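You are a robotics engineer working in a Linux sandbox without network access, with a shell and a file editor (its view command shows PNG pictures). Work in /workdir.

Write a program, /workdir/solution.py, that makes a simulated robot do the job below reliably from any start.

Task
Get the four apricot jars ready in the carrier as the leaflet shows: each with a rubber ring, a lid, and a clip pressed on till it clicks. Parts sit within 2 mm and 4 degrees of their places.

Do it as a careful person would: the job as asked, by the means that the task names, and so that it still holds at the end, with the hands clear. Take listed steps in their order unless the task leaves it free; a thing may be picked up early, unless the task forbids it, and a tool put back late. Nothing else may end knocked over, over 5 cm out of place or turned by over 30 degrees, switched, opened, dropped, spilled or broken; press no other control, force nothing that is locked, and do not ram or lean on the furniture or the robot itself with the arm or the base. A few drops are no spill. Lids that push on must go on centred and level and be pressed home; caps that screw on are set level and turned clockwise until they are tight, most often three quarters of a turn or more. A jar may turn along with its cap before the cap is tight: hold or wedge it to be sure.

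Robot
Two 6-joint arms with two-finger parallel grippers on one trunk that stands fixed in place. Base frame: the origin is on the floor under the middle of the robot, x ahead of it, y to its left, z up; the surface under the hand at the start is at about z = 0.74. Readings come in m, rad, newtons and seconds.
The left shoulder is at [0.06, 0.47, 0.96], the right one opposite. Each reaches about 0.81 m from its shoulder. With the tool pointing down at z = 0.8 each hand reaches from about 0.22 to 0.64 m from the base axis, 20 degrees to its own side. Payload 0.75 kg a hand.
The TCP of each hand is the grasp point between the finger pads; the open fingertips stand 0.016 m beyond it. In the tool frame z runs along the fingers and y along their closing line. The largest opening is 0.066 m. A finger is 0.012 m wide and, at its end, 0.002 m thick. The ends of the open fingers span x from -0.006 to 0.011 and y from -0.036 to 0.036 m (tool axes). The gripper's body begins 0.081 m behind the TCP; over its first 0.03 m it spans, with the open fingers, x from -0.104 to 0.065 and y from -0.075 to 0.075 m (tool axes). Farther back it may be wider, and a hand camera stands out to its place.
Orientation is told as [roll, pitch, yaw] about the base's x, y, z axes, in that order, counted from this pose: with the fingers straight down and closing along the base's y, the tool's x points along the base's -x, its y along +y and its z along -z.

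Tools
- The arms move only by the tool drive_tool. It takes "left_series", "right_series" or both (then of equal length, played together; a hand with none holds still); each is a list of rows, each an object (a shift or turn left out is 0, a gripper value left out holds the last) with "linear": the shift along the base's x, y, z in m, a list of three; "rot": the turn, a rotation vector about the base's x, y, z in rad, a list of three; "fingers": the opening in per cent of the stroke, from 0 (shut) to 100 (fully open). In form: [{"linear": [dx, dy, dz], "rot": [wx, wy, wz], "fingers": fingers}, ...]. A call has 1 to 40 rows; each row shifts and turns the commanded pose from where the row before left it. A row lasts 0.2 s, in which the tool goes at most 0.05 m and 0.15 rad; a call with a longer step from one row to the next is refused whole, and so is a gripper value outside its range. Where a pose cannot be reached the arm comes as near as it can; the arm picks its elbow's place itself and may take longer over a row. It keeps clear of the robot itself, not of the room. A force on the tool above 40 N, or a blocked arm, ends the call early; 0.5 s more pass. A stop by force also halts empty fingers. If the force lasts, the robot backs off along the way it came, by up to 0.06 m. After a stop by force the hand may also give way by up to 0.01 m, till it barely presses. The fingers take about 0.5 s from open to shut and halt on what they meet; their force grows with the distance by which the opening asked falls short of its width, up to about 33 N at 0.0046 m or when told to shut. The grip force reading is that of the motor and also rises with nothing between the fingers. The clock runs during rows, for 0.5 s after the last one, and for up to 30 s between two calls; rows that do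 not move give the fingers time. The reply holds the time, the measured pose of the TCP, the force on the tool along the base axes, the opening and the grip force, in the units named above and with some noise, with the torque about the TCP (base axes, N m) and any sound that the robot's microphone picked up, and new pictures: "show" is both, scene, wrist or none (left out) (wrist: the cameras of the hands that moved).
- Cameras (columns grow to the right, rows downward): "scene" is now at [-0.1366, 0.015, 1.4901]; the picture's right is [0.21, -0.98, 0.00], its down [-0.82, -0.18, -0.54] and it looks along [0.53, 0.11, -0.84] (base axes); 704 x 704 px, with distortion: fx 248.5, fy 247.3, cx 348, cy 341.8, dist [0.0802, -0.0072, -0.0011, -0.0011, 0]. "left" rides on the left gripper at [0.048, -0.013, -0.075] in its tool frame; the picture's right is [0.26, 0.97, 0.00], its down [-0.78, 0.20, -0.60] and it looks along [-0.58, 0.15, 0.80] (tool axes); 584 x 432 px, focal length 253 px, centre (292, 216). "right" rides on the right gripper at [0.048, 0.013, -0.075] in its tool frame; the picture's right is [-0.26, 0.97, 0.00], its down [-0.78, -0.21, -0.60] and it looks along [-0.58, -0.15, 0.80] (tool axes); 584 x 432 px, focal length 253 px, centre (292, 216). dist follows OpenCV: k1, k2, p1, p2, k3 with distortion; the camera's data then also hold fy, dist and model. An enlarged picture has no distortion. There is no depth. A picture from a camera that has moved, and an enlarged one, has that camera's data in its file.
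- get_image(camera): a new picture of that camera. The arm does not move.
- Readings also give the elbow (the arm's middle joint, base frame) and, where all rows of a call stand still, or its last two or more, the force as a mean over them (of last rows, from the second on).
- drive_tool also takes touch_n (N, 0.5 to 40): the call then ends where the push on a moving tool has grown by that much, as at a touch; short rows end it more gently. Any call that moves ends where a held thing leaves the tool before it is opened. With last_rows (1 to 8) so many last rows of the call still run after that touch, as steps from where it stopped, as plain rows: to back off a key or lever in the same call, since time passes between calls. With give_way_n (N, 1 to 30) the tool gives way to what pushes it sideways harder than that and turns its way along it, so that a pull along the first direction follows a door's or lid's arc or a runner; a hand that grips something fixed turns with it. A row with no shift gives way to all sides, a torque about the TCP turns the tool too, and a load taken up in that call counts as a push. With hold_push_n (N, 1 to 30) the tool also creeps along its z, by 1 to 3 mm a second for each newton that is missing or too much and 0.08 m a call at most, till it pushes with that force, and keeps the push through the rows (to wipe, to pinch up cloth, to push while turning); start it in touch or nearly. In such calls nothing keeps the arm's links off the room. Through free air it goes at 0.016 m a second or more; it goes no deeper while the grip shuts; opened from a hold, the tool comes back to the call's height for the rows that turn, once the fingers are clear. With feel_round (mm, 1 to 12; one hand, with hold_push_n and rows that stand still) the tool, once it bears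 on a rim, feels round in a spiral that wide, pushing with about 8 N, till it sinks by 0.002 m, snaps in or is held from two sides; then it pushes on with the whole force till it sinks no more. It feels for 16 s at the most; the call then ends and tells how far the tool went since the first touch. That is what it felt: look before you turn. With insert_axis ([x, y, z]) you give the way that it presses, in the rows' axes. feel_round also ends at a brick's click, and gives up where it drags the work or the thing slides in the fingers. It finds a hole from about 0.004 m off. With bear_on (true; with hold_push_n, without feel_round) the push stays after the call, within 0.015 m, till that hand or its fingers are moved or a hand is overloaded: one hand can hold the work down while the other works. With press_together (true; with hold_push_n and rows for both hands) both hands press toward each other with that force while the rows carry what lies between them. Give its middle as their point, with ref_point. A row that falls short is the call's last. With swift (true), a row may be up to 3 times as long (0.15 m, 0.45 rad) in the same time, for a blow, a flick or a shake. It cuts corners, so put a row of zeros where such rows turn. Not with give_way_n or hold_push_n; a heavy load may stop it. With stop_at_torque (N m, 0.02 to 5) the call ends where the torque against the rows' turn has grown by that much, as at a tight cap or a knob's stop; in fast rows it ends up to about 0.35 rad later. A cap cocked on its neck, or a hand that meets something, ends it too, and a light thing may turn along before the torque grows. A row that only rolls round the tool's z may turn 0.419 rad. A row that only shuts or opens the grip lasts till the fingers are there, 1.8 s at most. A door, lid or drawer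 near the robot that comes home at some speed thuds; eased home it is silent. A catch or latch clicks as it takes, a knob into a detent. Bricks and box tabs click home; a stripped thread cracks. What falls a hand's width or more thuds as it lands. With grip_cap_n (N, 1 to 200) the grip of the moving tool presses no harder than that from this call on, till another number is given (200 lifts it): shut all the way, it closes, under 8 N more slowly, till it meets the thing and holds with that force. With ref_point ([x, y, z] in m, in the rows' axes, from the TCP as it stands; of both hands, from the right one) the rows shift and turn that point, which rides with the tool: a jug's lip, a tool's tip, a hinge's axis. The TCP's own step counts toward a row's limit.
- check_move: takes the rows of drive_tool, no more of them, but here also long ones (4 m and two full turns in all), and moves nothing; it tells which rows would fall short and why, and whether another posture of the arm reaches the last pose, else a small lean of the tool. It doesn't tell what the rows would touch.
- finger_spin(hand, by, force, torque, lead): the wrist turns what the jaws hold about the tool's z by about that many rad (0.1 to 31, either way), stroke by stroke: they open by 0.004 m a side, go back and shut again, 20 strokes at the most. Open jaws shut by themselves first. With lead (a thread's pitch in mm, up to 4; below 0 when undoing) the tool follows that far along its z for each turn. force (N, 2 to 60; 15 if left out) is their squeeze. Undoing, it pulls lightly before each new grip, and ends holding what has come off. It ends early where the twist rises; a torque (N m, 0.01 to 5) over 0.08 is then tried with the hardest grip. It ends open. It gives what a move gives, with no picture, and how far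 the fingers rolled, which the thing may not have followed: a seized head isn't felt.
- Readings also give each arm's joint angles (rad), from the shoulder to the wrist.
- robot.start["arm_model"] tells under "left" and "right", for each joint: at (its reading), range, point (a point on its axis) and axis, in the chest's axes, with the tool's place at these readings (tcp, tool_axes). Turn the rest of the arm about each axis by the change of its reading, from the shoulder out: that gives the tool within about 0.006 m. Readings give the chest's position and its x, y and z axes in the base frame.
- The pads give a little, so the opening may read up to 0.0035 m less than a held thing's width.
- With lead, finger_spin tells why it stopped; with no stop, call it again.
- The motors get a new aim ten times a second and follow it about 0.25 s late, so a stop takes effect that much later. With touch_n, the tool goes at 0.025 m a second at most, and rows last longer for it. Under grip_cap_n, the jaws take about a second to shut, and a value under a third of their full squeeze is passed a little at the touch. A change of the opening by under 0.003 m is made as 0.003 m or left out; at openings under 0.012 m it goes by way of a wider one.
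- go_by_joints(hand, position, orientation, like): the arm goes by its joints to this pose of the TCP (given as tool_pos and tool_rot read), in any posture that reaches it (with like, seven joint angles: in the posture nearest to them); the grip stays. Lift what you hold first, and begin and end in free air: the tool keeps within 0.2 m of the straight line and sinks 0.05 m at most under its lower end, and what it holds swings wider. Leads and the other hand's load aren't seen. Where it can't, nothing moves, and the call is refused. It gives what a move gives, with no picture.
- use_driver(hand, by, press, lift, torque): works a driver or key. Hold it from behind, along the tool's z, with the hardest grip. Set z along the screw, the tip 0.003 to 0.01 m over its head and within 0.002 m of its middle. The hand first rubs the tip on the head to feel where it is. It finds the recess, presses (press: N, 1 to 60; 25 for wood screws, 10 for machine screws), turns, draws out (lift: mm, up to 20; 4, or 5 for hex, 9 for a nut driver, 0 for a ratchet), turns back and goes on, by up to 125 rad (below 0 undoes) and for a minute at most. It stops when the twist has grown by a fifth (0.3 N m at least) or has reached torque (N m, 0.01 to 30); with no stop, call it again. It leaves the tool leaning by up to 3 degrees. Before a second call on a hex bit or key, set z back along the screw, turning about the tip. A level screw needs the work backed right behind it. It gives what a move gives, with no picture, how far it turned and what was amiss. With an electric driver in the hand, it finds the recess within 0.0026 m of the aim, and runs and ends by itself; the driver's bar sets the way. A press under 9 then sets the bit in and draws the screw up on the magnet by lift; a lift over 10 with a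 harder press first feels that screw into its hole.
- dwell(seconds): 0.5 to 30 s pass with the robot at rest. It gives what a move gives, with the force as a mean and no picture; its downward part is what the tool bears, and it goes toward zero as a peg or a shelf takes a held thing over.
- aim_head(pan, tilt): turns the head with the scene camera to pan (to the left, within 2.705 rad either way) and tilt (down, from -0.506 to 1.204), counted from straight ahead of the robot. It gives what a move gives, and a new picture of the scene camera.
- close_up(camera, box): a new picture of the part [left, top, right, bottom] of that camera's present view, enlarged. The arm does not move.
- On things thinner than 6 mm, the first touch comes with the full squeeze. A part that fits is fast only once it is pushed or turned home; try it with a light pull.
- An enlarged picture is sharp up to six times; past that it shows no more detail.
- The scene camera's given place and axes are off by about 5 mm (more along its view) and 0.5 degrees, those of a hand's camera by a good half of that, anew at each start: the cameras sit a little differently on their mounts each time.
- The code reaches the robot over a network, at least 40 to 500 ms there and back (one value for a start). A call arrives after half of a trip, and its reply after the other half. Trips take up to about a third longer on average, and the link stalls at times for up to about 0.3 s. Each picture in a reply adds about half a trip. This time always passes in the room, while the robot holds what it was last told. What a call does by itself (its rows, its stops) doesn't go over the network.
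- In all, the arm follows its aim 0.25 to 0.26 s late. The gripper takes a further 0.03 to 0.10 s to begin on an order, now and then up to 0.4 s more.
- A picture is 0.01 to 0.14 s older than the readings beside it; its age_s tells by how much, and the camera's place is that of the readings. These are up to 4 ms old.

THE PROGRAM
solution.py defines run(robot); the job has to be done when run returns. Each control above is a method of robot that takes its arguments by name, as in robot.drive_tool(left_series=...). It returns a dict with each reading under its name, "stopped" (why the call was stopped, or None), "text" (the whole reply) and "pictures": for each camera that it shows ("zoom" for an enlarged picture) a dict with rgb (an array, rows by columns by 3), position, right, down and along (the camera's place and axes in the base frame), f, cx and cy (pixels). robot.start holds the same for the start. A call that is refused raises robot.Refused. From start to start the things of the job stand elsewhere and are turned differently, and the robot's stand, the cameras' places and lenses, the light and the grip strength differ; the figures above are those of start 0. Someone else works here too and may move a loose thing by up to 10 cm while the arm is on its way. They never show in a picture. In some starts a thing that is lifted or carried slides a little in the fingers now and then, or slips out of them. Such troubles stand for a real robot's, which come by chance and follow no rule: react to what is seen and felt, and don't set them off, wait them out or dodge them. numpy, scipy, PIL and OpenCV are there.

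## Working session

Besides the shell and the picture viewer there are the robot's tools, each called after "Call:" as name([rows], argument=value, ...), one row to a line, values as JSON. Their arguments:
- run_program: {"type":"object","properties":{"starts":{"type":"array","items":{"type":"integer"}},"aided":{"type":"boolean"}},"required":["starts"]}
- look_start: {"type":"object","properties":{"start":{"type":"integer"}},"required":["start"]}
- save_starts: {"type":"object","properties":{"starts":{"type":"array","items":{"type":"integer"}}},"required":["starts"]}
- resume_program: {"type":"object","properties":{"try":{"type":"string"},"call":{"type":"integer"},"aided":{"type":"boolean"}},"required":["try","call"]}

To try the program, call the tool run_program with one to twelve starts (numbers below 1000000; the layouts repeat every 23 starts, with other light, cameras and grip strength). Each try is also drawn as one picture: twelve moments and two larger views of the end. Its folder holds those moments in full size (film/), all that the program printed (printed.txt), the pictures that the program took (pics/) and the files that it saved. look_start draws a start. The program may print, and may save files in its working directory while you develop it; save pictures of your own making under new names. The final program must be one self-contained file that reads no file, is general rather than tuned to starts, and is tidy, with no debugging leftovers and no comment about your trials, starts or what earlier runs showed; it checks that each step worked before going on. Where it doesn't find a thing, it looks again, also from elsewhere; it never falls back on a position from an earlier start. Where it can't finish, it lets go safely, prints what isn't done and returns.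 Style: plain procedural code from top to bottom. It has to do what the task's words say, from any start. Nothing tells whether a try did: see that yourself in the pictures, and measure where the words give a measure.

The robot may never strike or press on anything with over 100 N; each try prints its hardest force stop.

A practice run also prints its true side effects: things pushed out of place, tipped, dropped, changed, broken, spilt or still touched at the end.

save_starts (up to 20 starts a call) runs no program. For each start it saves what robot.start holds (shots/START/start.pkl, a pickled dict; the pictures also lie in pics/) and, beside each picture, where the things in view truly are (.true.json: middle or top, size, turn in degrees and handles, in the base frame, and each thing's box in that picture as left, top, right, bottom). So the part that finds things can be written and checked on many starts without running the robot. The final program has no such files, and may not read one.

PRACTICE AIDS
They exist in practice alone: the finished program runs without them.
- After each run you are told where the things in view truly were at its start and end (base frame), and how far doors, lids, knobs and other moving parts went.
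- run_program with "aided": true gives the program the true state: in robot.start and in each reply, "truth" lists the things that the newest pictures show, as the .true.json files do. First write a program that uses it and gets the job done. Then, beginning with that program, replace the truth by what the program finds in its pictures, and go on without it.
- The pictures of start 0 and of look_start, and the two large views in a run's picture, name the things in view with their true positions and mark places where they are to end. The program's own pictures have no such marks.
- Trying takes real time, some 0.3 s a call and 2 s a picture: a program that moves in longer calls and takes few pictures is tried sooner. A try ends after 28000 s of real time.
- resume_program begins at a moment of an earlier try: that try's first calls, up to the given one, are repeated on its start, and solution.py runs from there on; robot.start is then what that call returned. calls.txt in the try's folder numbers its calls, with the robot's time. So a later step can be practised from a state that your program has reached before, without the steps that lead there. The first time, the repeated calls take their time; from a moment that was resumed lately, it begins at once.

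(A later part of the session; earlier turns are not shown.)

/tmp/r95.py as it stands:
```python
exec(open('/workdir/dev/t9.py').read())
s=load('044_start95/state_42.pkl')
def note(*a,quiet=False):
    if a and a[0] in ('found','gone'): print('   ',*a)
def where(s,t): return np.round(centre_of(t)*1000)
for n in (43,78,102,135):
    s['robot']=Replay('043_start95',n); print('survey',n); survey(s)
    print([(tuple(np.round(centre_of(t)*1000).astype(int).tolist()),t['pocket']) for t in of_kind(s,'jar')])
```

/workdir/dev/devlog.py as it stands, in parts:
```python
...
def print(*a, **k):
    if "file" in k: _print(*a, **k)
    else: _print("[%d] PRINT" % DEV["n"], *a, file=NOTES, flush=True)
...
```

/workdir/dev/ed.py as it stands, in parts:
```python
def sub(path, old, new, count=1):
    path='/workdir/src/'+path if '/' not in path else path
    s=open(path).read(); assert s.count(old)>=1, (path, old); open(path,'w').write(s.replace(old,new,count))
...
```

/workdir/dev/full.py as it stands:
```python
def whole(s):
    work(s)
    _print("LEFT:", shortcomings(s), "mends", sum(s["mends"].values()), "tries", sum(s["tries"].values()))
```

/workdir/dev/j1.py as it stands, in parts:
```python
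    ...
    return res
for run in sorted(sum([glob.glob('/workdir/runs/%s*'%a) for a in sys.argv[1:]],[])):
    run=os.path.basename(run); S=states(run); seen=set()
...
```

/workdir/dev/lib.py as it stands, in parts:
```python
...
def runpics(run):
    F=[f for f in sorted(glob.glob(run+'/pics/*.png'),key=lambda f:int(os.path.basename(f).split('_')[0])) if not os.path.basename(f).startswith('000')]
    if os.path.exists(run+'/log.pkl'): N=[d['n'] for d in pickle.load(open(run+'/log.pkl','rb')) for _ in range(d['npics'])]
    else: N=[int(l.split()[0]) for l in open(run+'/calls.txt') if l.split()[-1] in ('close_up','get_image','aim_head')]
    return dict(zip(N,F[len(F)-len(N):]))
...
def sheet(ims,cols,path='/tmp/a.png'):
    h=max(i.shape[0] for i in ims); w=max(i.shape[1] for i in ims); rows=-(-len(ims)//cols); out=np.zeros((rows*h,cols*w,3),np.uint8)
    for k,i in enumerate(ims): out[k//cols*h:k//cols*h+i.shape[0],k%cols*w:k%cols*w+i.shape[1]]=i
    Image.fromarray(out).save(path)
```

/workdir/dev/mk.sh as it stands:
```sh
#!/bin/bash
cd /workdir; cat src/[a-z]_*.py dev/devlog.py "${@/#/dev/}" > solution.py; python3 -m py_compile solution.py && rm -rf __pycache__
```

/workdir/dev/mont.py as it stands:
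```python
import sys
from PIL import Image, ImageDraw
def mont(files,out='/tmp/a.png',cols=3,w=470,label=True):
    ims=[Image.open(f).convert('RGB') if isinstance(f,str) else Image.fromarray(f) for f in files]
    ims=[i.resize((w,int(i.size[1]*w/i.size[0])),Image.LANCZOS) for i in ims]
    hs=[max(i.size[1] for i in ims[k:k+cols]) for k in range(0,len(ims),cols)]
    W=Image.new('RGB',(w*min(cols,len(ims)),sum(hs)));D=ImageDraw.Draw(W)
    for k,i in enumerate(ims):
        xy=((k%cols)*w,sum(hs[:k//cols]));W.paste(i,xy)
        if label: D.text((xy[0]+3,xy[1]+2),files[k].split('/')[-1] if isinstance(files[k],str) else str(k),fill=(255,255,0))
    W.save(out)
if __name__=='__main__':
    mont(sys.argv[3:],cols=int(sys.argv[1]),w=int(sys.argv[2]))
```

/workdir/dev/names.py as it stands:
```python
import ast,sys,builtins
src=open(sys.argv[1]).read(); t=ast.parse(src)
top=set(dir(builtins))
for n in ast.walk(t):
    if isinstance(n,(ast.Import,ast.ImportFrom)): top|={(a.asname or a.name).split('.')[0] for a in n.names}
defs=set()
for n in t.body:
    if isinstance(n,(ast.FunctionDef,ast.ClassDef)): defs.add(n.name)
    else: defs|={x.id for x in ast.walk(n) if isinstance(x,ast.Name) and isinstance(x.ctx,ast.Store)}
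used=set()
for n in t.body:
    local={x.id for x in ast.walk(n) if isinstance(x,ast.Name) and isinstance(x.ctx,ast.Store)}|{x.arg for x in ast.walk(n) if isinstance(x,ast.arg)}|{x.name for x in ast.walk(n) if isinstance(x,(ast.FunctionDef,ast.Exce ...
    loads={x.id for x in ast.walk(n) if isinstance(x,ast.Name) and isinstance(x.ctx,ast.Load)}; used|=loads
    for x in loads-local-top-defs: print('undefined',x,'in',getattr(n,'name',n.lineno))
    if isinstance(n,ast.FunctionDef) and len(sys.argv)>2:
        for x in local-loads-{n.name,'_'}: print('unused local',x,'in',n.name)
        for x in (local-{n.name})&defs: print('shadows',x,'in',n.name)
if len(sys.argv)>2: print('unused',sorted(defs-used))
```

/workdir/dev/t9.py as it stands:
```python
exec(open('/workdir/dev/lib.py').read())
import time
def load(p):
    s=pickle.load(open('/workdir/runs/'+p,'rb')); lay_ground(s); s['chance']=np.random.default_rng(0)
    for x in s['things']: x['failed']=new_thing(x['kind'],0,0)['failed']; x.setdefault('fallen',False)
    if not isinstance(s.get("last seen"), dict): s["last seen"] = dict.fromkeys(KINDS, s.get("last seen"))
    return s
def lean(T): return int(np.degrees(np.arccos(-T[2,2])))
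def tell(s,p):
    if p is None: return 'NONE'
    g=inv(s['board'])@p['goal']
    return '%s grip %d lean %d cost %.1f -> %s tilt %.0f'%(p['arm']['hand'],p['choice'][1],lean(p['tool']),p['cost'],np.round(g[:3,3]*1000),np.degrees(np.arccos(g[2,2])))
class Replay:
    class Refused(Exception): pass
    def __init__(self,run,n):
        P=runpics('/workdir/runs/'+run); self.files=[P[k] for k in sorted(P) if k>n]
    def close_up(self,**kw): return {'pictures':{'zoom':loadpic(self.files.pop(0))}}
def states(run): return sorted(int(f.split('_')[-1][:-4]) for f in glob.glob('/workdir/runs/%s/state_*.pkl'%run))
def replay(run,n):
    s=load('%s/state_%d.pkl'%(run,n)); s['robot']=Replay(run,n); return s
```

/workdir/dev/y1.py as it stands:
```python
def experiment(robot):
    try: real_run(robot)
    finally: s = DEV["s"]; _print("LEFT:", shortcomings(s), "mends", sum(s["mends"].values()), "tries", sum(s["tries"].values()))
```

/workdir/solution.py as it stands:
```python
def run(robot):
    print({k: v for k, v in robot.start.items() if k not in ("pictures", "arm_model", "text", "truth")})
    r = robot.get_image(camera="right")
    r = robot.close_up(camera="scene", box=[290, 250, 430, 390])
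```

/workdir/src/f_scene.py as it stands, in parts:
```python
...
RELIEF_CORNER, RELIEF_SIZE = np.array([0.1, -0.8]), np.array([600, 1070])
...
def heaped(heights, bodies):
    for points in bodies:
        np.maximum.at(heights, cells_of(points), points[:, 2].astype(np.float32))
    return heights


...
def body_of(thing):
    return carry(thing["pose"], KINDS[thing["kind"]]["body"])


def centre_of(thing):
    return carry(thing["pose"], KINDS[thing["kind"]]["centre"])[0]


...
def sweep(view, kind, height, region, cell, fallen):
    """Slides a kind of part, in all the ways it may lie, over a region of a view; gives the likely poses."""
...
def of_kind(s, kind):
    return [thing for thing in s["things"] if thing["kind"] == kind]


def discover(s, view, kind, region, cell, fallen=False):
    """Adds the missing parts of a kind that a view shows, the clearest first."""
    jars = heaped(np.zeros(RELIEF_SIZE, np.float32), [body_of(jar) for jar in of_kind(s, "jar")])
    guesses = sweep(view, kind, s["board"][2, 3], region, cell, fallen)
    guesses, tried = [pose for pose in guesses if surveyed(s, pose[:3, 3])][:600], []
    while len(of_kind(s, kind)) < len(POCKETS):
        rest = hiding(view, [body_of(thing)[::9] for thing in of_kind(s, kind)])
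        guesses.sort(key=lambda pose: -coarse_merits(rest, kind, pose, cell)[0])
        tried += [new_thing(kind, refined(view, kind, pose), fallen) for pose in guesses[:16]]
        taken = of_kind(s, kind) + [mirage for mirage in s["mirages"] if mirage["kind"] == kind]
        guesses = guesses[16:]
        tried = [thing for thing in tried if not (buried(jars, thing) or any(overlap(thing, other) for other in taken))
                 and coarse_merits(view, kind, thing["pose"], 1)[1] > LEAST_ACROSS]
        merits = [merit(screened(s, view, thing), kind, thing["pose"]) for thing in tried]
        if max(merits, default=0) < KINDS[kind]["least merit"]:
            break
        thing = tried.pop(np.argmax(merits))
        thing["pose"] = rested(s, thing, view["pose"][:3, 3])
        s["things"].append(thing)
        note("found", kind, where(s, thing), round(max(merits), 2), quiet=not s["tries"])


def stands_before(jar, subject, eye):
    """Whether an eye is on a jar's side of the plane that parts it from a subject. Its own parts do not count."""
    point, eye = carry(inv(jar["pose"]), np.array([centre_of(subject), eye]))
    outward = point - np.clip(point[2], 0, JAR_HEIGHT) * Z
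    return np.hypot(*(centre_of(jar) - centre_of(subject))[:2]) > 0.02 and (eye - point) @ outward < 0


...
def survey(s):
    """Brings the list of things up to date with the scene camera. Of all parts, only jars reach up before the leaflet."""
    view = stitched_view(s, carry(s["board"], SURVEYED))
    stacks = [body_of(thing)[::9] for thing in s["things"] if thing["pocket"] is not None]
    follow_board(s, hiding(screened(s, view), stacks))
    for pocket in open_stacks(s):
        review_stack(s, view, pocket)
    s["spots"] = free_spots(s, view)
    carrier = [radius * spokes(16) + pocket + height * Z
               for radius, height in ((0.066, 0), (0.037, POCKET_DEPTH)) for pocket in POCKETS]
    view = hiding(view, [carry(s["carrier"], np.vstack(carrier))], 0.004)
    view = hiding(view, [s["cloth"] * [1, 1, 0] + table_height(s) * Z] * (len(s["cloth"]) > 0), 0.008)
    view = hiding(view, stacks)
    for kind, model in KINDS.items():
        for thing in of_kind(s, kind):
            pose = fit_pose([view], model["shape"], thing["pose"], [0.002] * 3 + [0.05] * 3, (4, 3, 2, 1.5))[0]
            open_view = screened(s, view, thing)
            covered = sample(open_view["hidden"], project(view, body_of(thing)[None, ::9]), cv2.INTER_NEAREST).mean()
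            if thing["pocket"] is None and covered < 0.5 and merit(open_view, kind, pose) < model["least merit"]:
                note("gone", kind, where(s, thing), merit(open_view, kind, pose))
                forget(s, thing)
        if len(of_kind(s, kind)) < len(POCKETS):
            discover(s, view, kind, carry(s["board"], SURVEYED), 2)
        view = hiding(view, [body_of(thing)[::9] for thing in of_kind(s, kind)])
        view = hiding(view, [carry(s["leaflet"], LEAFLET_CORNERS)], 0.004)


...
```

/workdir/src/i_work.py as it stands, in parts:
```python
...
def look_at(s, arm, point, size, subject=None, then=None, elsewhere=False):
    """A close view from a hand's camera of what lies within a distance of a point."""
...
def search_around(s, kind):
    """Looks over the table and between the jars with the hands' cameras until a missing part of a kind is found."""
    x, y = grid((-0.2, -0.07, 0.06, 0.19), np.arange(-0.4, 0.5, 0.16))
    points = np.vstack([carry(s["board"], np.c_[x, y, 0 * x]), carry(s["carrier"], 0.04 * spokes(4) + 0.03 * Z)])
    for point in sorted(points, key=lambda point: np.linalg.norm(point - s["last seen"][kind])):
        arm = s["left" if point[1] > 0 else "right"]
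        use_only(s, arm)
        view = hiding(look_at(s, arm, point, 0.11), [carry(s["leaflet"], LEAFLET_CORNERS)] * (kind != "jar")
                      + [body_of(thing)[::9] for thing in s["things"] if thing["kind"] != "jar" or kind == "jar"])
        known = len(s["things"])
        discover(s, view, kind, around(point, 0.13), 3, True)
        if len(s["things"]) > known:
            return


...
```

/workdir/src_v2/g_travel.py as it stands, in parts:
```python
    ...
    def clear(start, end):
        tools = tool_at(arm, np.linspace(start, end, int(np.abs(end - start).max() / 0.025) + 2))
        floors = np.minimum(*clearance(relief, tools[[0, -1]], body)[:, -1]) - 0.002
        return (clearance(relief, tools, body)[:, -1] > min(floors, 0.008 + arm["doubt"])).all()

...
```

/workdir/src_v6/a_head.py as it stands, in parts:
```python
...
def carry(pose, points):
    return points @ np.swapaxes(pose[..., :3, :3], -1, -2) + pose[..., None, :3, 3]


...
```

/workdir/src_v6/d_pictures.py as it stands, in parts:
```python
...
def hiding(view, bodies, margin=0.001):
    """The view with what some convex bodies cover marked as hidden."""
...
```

```bash
cd /workdir && cat > /tmp/e.py <<'EOF'
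exec(open('/workdir/dev/ed.py').read())
sub('f_scene.py','''        view = hiding(view, [carry(s["leaflet"], LEAFLET_CORNERS)], 0.004)
''','')
sub('f_scene.py',''' Of all parts, only jars reach up before the leaflet."""''','"""')
sub('f_scene.py','''    """Adds the missing parts of a kind that a view shows, the clearest first."""
    jars = heaped(np.zeros(RELIEF_SIZE, np.float32), [body_of(jar) for jar in of_kind(s, "jar")])
    guesses = sweep(view, kind, s["board"][2, 3], region, cell, fallen)
''','''    """Adds the missing parts of a kind that a view shows, the clearest first. The leaflet's drawings do not count."""
    jars = heaped(np.zeros(RELIEF_SIZE, np.float32), [body_of(jar) for jar in of_kind(s, "jar")])
    plain = hiding(view, [carry(s["leaflet"], LEAFLET_CORNERS)], 0.004)
    guesses = sweep(plain, kind, s["board"][2, 3], region, cell, fallen)
''')
sub('f_scene.py','''        rest = hiding(view, [body_of(thing)[::9] for thing in of_kind(s, kind)])''','''        rest = hiding(plain, [body_of(thing)[::9] for thing in of_kind(s, kind)])''')
sub('i_work.py','''        view = hiding(look_at(s, arm, point, 0.11), [carry(s["leaflet"], LEAFLET_CORNERS)] * (kind != "jar")
                      + [body_of(thing)[::9] for thing in s["things"] if thing["kind"] != "jar" or kind == "jar"])
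''','''        view = hiding(look_at(s, arm, point, 0.11),
                      [body_of(thing)[::9] for thing in s["things"] if thing["kind"] != "jar" or kind == "jar"])
''')
EOF
python3 /tmp/e.py; python3 /tmp/r95.py; cat > dev/j2.py <<'EOF'
# from-scratch surveys with one part too many asked for: the false finds
exec(open('/workdir/dev/t9.py').read())
found=[]
def note(*a,quiet=False):
    if a and a[0]=='found': found.append((a[1],a[3],a[2]))
def where(s,t): return np.round(centre_of(t)*1000).astype(int).tolist()
src=open('/workdir/src/f_scene.py').read()
i=src.index('def discover'); j=src.index('def stands_before')
exec(src[i:j].replace('len(POCKETS)','5').replace('KINDS[kind]["least merit"]','KINDS[kind]["least merit"] - 0.06 * (len(of_kind(s, kind)) == 4)'))
for run in sorted(sum([glob.glob('/workdir/runs/%s*'%a) for a in sys.argv[1:]],[])):
    run=os.path.basename(run); n=states(run)[0]; s=replay(run,n); found.clear(); survey(s)
    out=[]
    for k in KINDS:
        f=[x for x in found if x[0]==k]
        out.append('%s %d %.2f'%(k,len(f),min(x[1] for x in f[:4]))+(' EXTRA %s %s'%f[4][1:] if len(f)>4 else ''))
    print(run,' | '.join(out),flush=True)
EOF
(OMP_NUM_THREADS=1 timeout 560 python3 dev/j2.py 042 044 > /tmp/j1a.txt 2>&1 &  OMP_NUM_THREADS=1 timeout 560 python3 dev/j2.py 040 039 > /tmp/j1b.txt 2>&1; wait); cat /tmp/j1a.txt /tmp/j1b.txt
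```

```text
survey 43
    gone jar [525. 226. 789.] 0.12725325424287362
    found jar [616. 194. 789.] 0.7
[((512, 479, 760), None), ((643, 359, 789), None), ((613, 271, 789), None), ((616, 194, 789), None)]
survey 78
[((512, 479, 760), None), ((643, 359, 789), None), ((613, 271, 789), None), ((616, 194, 789), None)]
survey 102
    gone jar [643. 359. 789.] 0.002488054045147471
    found jar [324.  -0. 780.] 0.83
[((512, 479, 760), None), ((613, 271, 789), None), ((616, 194, 789), None), ((324, 0, 780), None)]
survey 135
    gone jar [324.  -0. 780.] 0.018042511122095897
[((512, 479, 760), None), ((613, 271, 789), None), ((616, 194, 789), None)]
042_start111 jar 4 0.71 | ring 4 0.95 | lid 4 0.89 | clip 4 0.74
042_start80 jar 4 0.73 | ring 4 0.87 | lid 4 0.91 | clip 5 0.63 EXTRA 0.5 [564, -130, 766]
042_start81 jar 4 0.69 | ring 4 0.89 | lid 4 0.84 | clip 5 0.64 EXTRA 0.5 [563, -147, 774]
042_start82 jar 4 0.72 | ring 4 0.88 | lid 4 0.90 | clip 5 0.71 EXTRA 0.54 [558, -129, 768]
042_start83 jar 4 0.72 | ring 4 0.94 | lid 4 0.87 | clip 4 0.62
042_start84 jar 4 0.71 | ring 4 0.91 | lid 4 0.93 | clip 4 0.64
042_start85 jar 4 0.72 | ring 4 0.94 | lid 4 0.85 | clip 4 0.64
042_start86 jar 4 0.70 | ring 4 0.95 | lid 4 0.79 | clip 4 0.62
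042_start87 jar 4 0.71 | ring 4 0.89 | lid 4 0.85 | clip 4 0.70
042_start88 jar 4 0.71 | ring 4 0.92 | lid 4 0.84 | clip 3 0.64
042_start90 jar 4 0.70 | ring 4 0.89 | lid 4 0.83 | clip 3 0.69
042_start91 jar 4 0.64 | ring 4 0.95 | lid 4 0.86 | clip 4 0.60
044_start92 jar 4 0.61 | ring 4 0.89 | lid 4 0.84 | clip 5 0.70 EXTRA 0.51 [566, -126, 774]
044_start93 jar 4 0.68 | ring 4 0.92 | lid 4 0.87 | clip 4 0.66
044_start95 jar 4 0.65 | ring 4 0.94 | lid 4 0.81 | clip 5 0.59 EXTRA 0.51 [568, -123, 761]
044_start98 jar 4 0.70 | ring 4 0.89 | lid 4 0.69 | clip 4 0.64
039_start47 jar 4 0.74 | ring 4 0.91 | lid 4 0.84 | clip 4 0.73
039_start48 jar 4 0.68 | ring 4 0.94 | lid 4 0.83 | clip 4 0.62
039_start50 jar 4 0.73 | ring 4 0.93 | lid 4 0.90 | clip 4 0.67
039_start54 jar 4 0.70 | ring 4 0.91 | lid 4 0.92 | clip 5 0.69 EXTRA 0.52 [561, -125, 778]
039_start55 jar 4 0.73 | ring 4 0.90 | lid 4 0.89 | clip 4 0.67
039_start56 jar 4 0.68 | ring 4 0.91 | lid 4 0.80 | clip 4 0.68
039_start57 jar 4 0.73 | ring 4 0.91 | lid 4 0.91 | clip 4 0.69
039_start58 jar 4 0.68 | ring 4 0.79 | lid 4 0.92 | clip 4 0.67
039_start59 jar 4 0.71 | ring 4 0.85 | lid 4 0.88 | clip 5 0.69 EXTRA 0.5 [458, -150, 784]
039_start63 jar 4 0.72 | ring 4 0.90 | lid 4 0.82 | clip 5 0.60 EXTRA 0.5 [570, -122, 767]
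039_start65 jar 4 0.70 | ring 4 0.96 | lid 4 0.87 | clip 4 0.63
039_start66 jar 4 0.70 | ring 4 0.87 | lid 4 0.81 | clip 4 0.67
040_start69 jar 4 0.72 | ring 4 0.90 | lid 4 0.81 | clip 5 0.71 EXTRA 0.5 [575, -127, 760]
040_start70 jar 4 0.74 | ring 4 0.89 | lid 4 0.88 | clip 4 0.69
040_start71 jar 4 0.65 | ring 4 0.92 | lid 4 0.88 | clip 4 0.62
040_start72 jar 4 0.67 | ring 4 0.96 | lid 4 0.83 | clip 4 0.64
040_start73 jar 4 0.71 | ring 4 0.92 | lid 4 0.88 | clip 5 0.68 EXTRA 0.5 [443, 285, 755]
040_start74 jar 4 0.72 | ring 4 0.88 | lid 4 0.92 | clip 4 0.69
040_start75 jar 4 0.69 | ring 4 0.91 | lid 4 0.82 | clip 4 0.69
040_start76 jar 4 0.68 | ring 4 0.89 | lid 4 0.90 | clip 4 0.63
040_start77 jar 4 0.62 | ring 4 0.92 | lid 4 0.89 | clip 5 0.64 EXTRA 0.5 [556, -120, 764]
040_start78 jar 4 0.67 | ring 4 0.92 | lid 4 0.93 | clip 5 0.70 EXTRA 0.52 [436, 368, 769]
040_start79 jar 4 0.65 | ring 4 0.95 | lid 4 0.77 | clip 4 0.64
040_start89 jar 4 0.70 | ring 4 0.87 | lid 4 0.78 | clip 4 0.68
```

```bash
cd /workdir && python3 - <<'EOF'
exec(open('/workdir/dev/lib.py').read())
for r in ('93','98','99','103'):
    print(r,open('/workdir/runs/043_start%s/printed.txt'%r).read().replace('\n',' | '))
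    L=[l.split() for l in open('/workdir/runs/043_start%s/calls.txt'%r)]
    pics=[int(l[0]) for l in L if l[-1] in('close_up','get_image')]
    # groups: hand pictures between surveys
    out=[];cur=[]
    for n in pics:
        if n+1 in pics or n-1 in pics:
            if cur: out.append(cur+['S%d'%n]); cur=[]
        else: cur.append(n)
    print([g for g in out if g[0]>500 or r in('99','103') and len(g)==4])
EOF
```

```text
93 Setback: the fingers do not come down around the clip | All four jars are ready in the carrier. | 
[[533, 536, 544, 554, 'S556'], [585, 588, 597, 612, 'S614'], [619, 622, 631, 'S641'], [646, 649, 659, 678, 'S680'], [696, 'S698'], [721, 'S723'], [743, 'S745'], [750, 753, 761, 777, 'S779'], [796, 'S798'], [817, 'S819'], [838, 'S840'], [861, 'S863'], [885, 'S887'], [892, 895, 905, 'S915'], [920, 923, 931, 949, 'S951'], [967, 'S969'], [974, 977, 'S982'], [987, 990, 999, 'S1009'], [1014, 1017, 1026, 1041, 'S1043'], [1063, 'S1065'], [1083, 'S1085'], [1106, 'S1108']]
98 Setback: the fingers do not come down around the clip | All four jars are ready in the carrier. | 
[[528, 531, 539, 554, 'S556'], [561, 564, 'S572'], [577, 580, 588, 'S597'], [602, 605, 613, 630, 'S632'], [646, 'S648'], [653, 656, 666, 680, 'S682'], [687, 690, 699, 718, 'S720'], [725, 728, 737, 758, 'S760'], [786, 'S788']]
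99 Setback: the jar does not go into its place | Setback: stopped in row 8 (left hand): the held thing left the tool; the commanded pose is now the measured one | Setback: the ring does not sit right | All four jars are ready in the carrier. | 
[[85, 88, 95, 'S108'], [241, 244, 254, 'S267'], [551, 554, 562, 574, 'S576'], [606, 609, 622, 637, 'S639'], [644, 647, 658, 672, 'S674'], [679, 682, 693, 'S702'], [707, 710, 721, 742, 'S744'], [766, 'S768'], [791, 'S793'], [816, 'S818'], [837, 'S839'], [861, 'S863'], [882, 'S884'], [889, 892, 901, 920, 'S922'], [945, 'S947'], [952, 955, 966, 984, 'S986'], [1002, 'S1004'], [1009, 1012, 1026, 'S1036'], [1054, 'S1056'], [1061, 1064, 1074, 1088, 'S1090'], [1109, 'S1111']]
103 Setback: the ring does not sit right | Setback: the clip does not go into its place | All four jars are ready in the carrier. | 
[[83, 86, 97, 'S107'], [215, 218, 232, 'S245'], [512, 515, 526, 537, 'S539'], [593, 596, 605, 619, 'S621'], [626, 629, 640, 650, 'S652'], [683, 686, 699, 719, 'S721'], [745, 'S747'], [752, 755, 766, 785, 'S787'], [803, 'S805'], [810, 813, 823, 'S837'], [842, 845, 856, 874, 'S876'], [894, 'S896'], [901, 904, 919, 937, 'S939'], [958, 'S960'], [979, 'S981']]
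```

```bash
cd /workdir && python3 - <<'EOF'
exec(open('/workdir/dev/lib.py').read())
ims=[]
for r,ns in (('93',(974,977,987,990)),('98',(561,564,577,580)),('99',(85,88,95,113)),('103',(810,813,823,842))):
    P=runpics('/workdir/runs/043_start'+r)
    for n in ns:
        im=np.array(Image.open(P[n]).convert('RGB')); im=cv2.resize(im,None,fx=0.7,fy=0.7,interpolation=cv2.INTER_AREA); cv2.putText(im,r+':'+str(n),(3,14),0,0.5,(255,255,0),1,cv2.LINE_AA); ims.append(im)
sheet(ims,4)
EOF
for x in 93:977,982 98:564,572 99:95,108 103:823,837; do sed -n "${x#*:}p" runs/043_start${x%:*}/calls.txt | awk '{printf "%s:%s ", $1,$2}'; echo; done
```

```text
977:2052.1 978:2053.8 979:2055.6 980:2057.6 981:2063.1 982:2063.4 
564:1144.6 565:1146.2 566:1148.3 567:1150.3 568:1152.4 569:1154.0 570:1155.8 571:1162.9 572:1163.0 
95:230.6 96:232.3 97:233.8 98:235.9 99:238.0 100:239.5 101:241.6 102:243.8 103:245.8 104:246.9 105:248.2 106:250.6 107:256.3 108:256.5 
823:1590.1 824:1591.6 825:1593.6 826:1595.6 827:1597.5 828:1599.8 829:1600.8 830:1608.5 831:1610.1 832:1611.6 833:1612.6 834:1613.8 835:1616.0 836:1620.3 837:1620.4 
```

View /tmp/a.png

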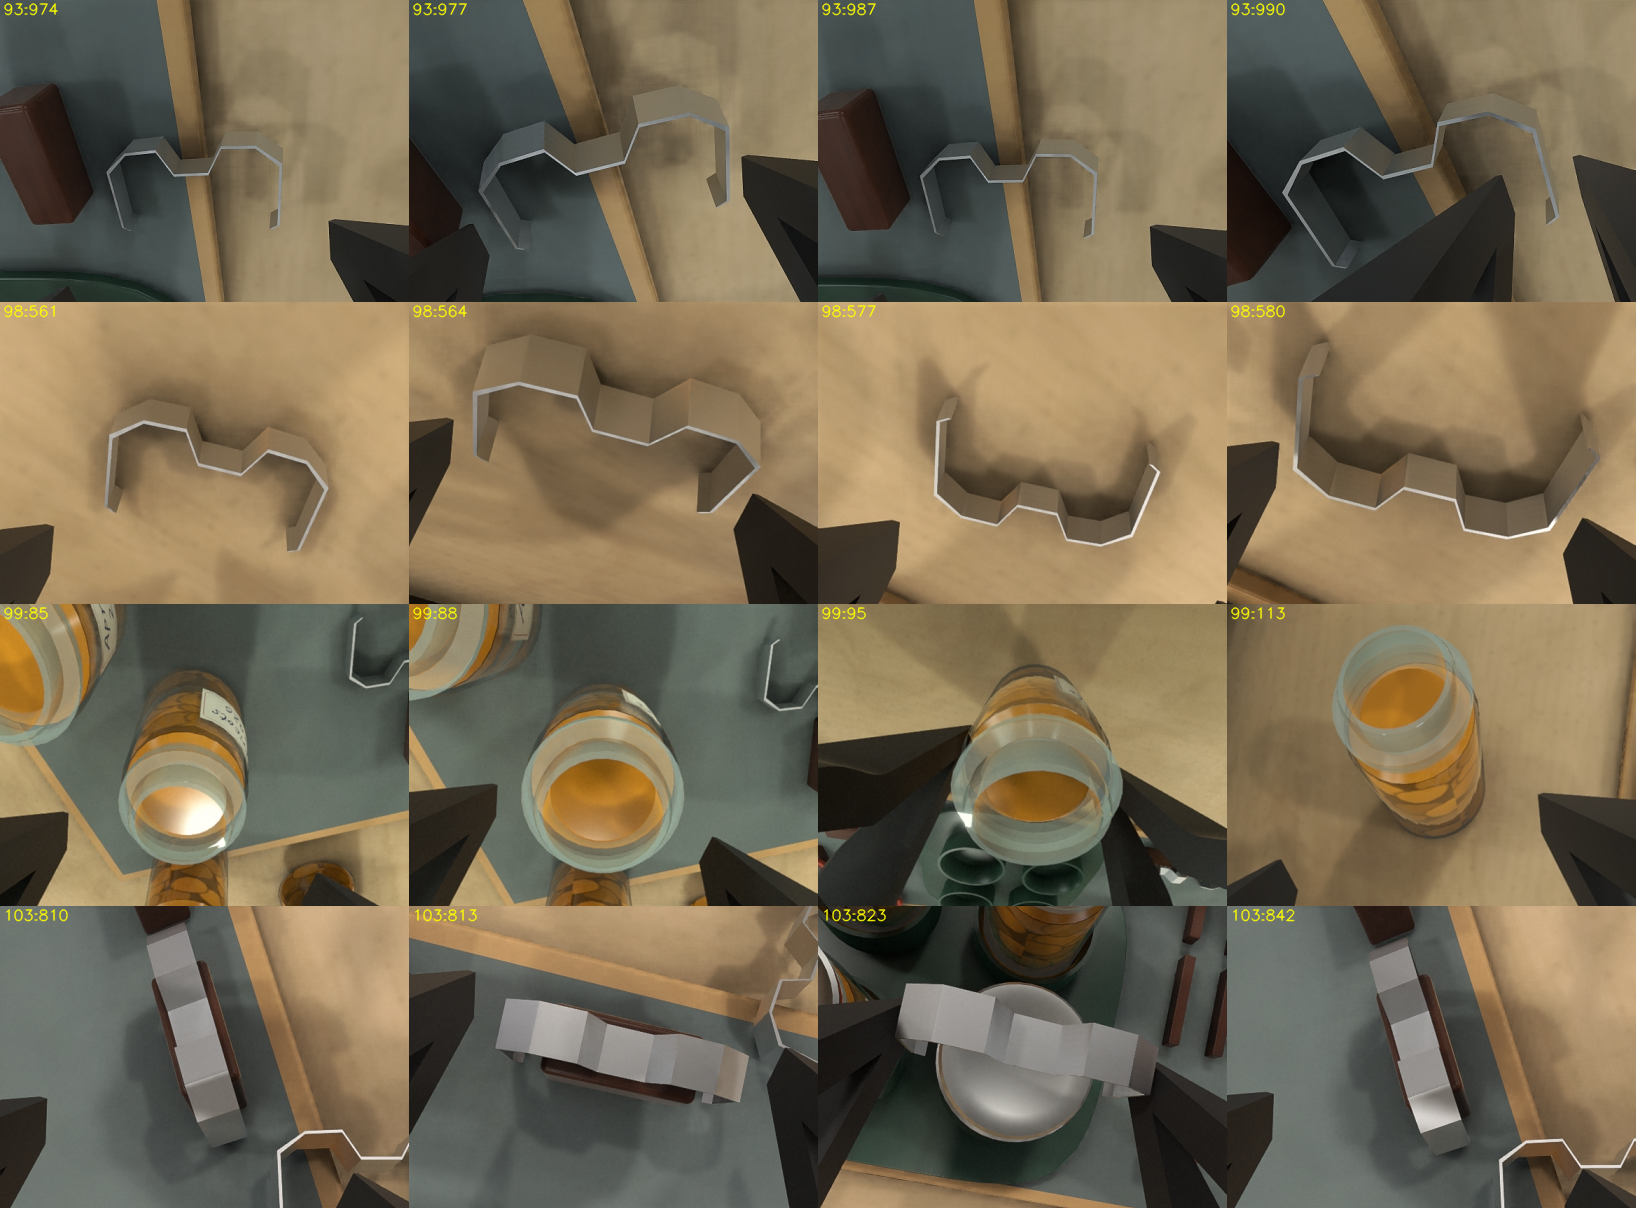

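```bash
cd /workdir && bash dev/mk.sh full.py y1.py && python3 dev/names.py solution.py x | grep -v shadows | head
```

```text
unused local eye in carrier_shape
unused local eye in leaflet_shape
unused local None in press_home
unused local None in run
unused ['err', 'resume']
```

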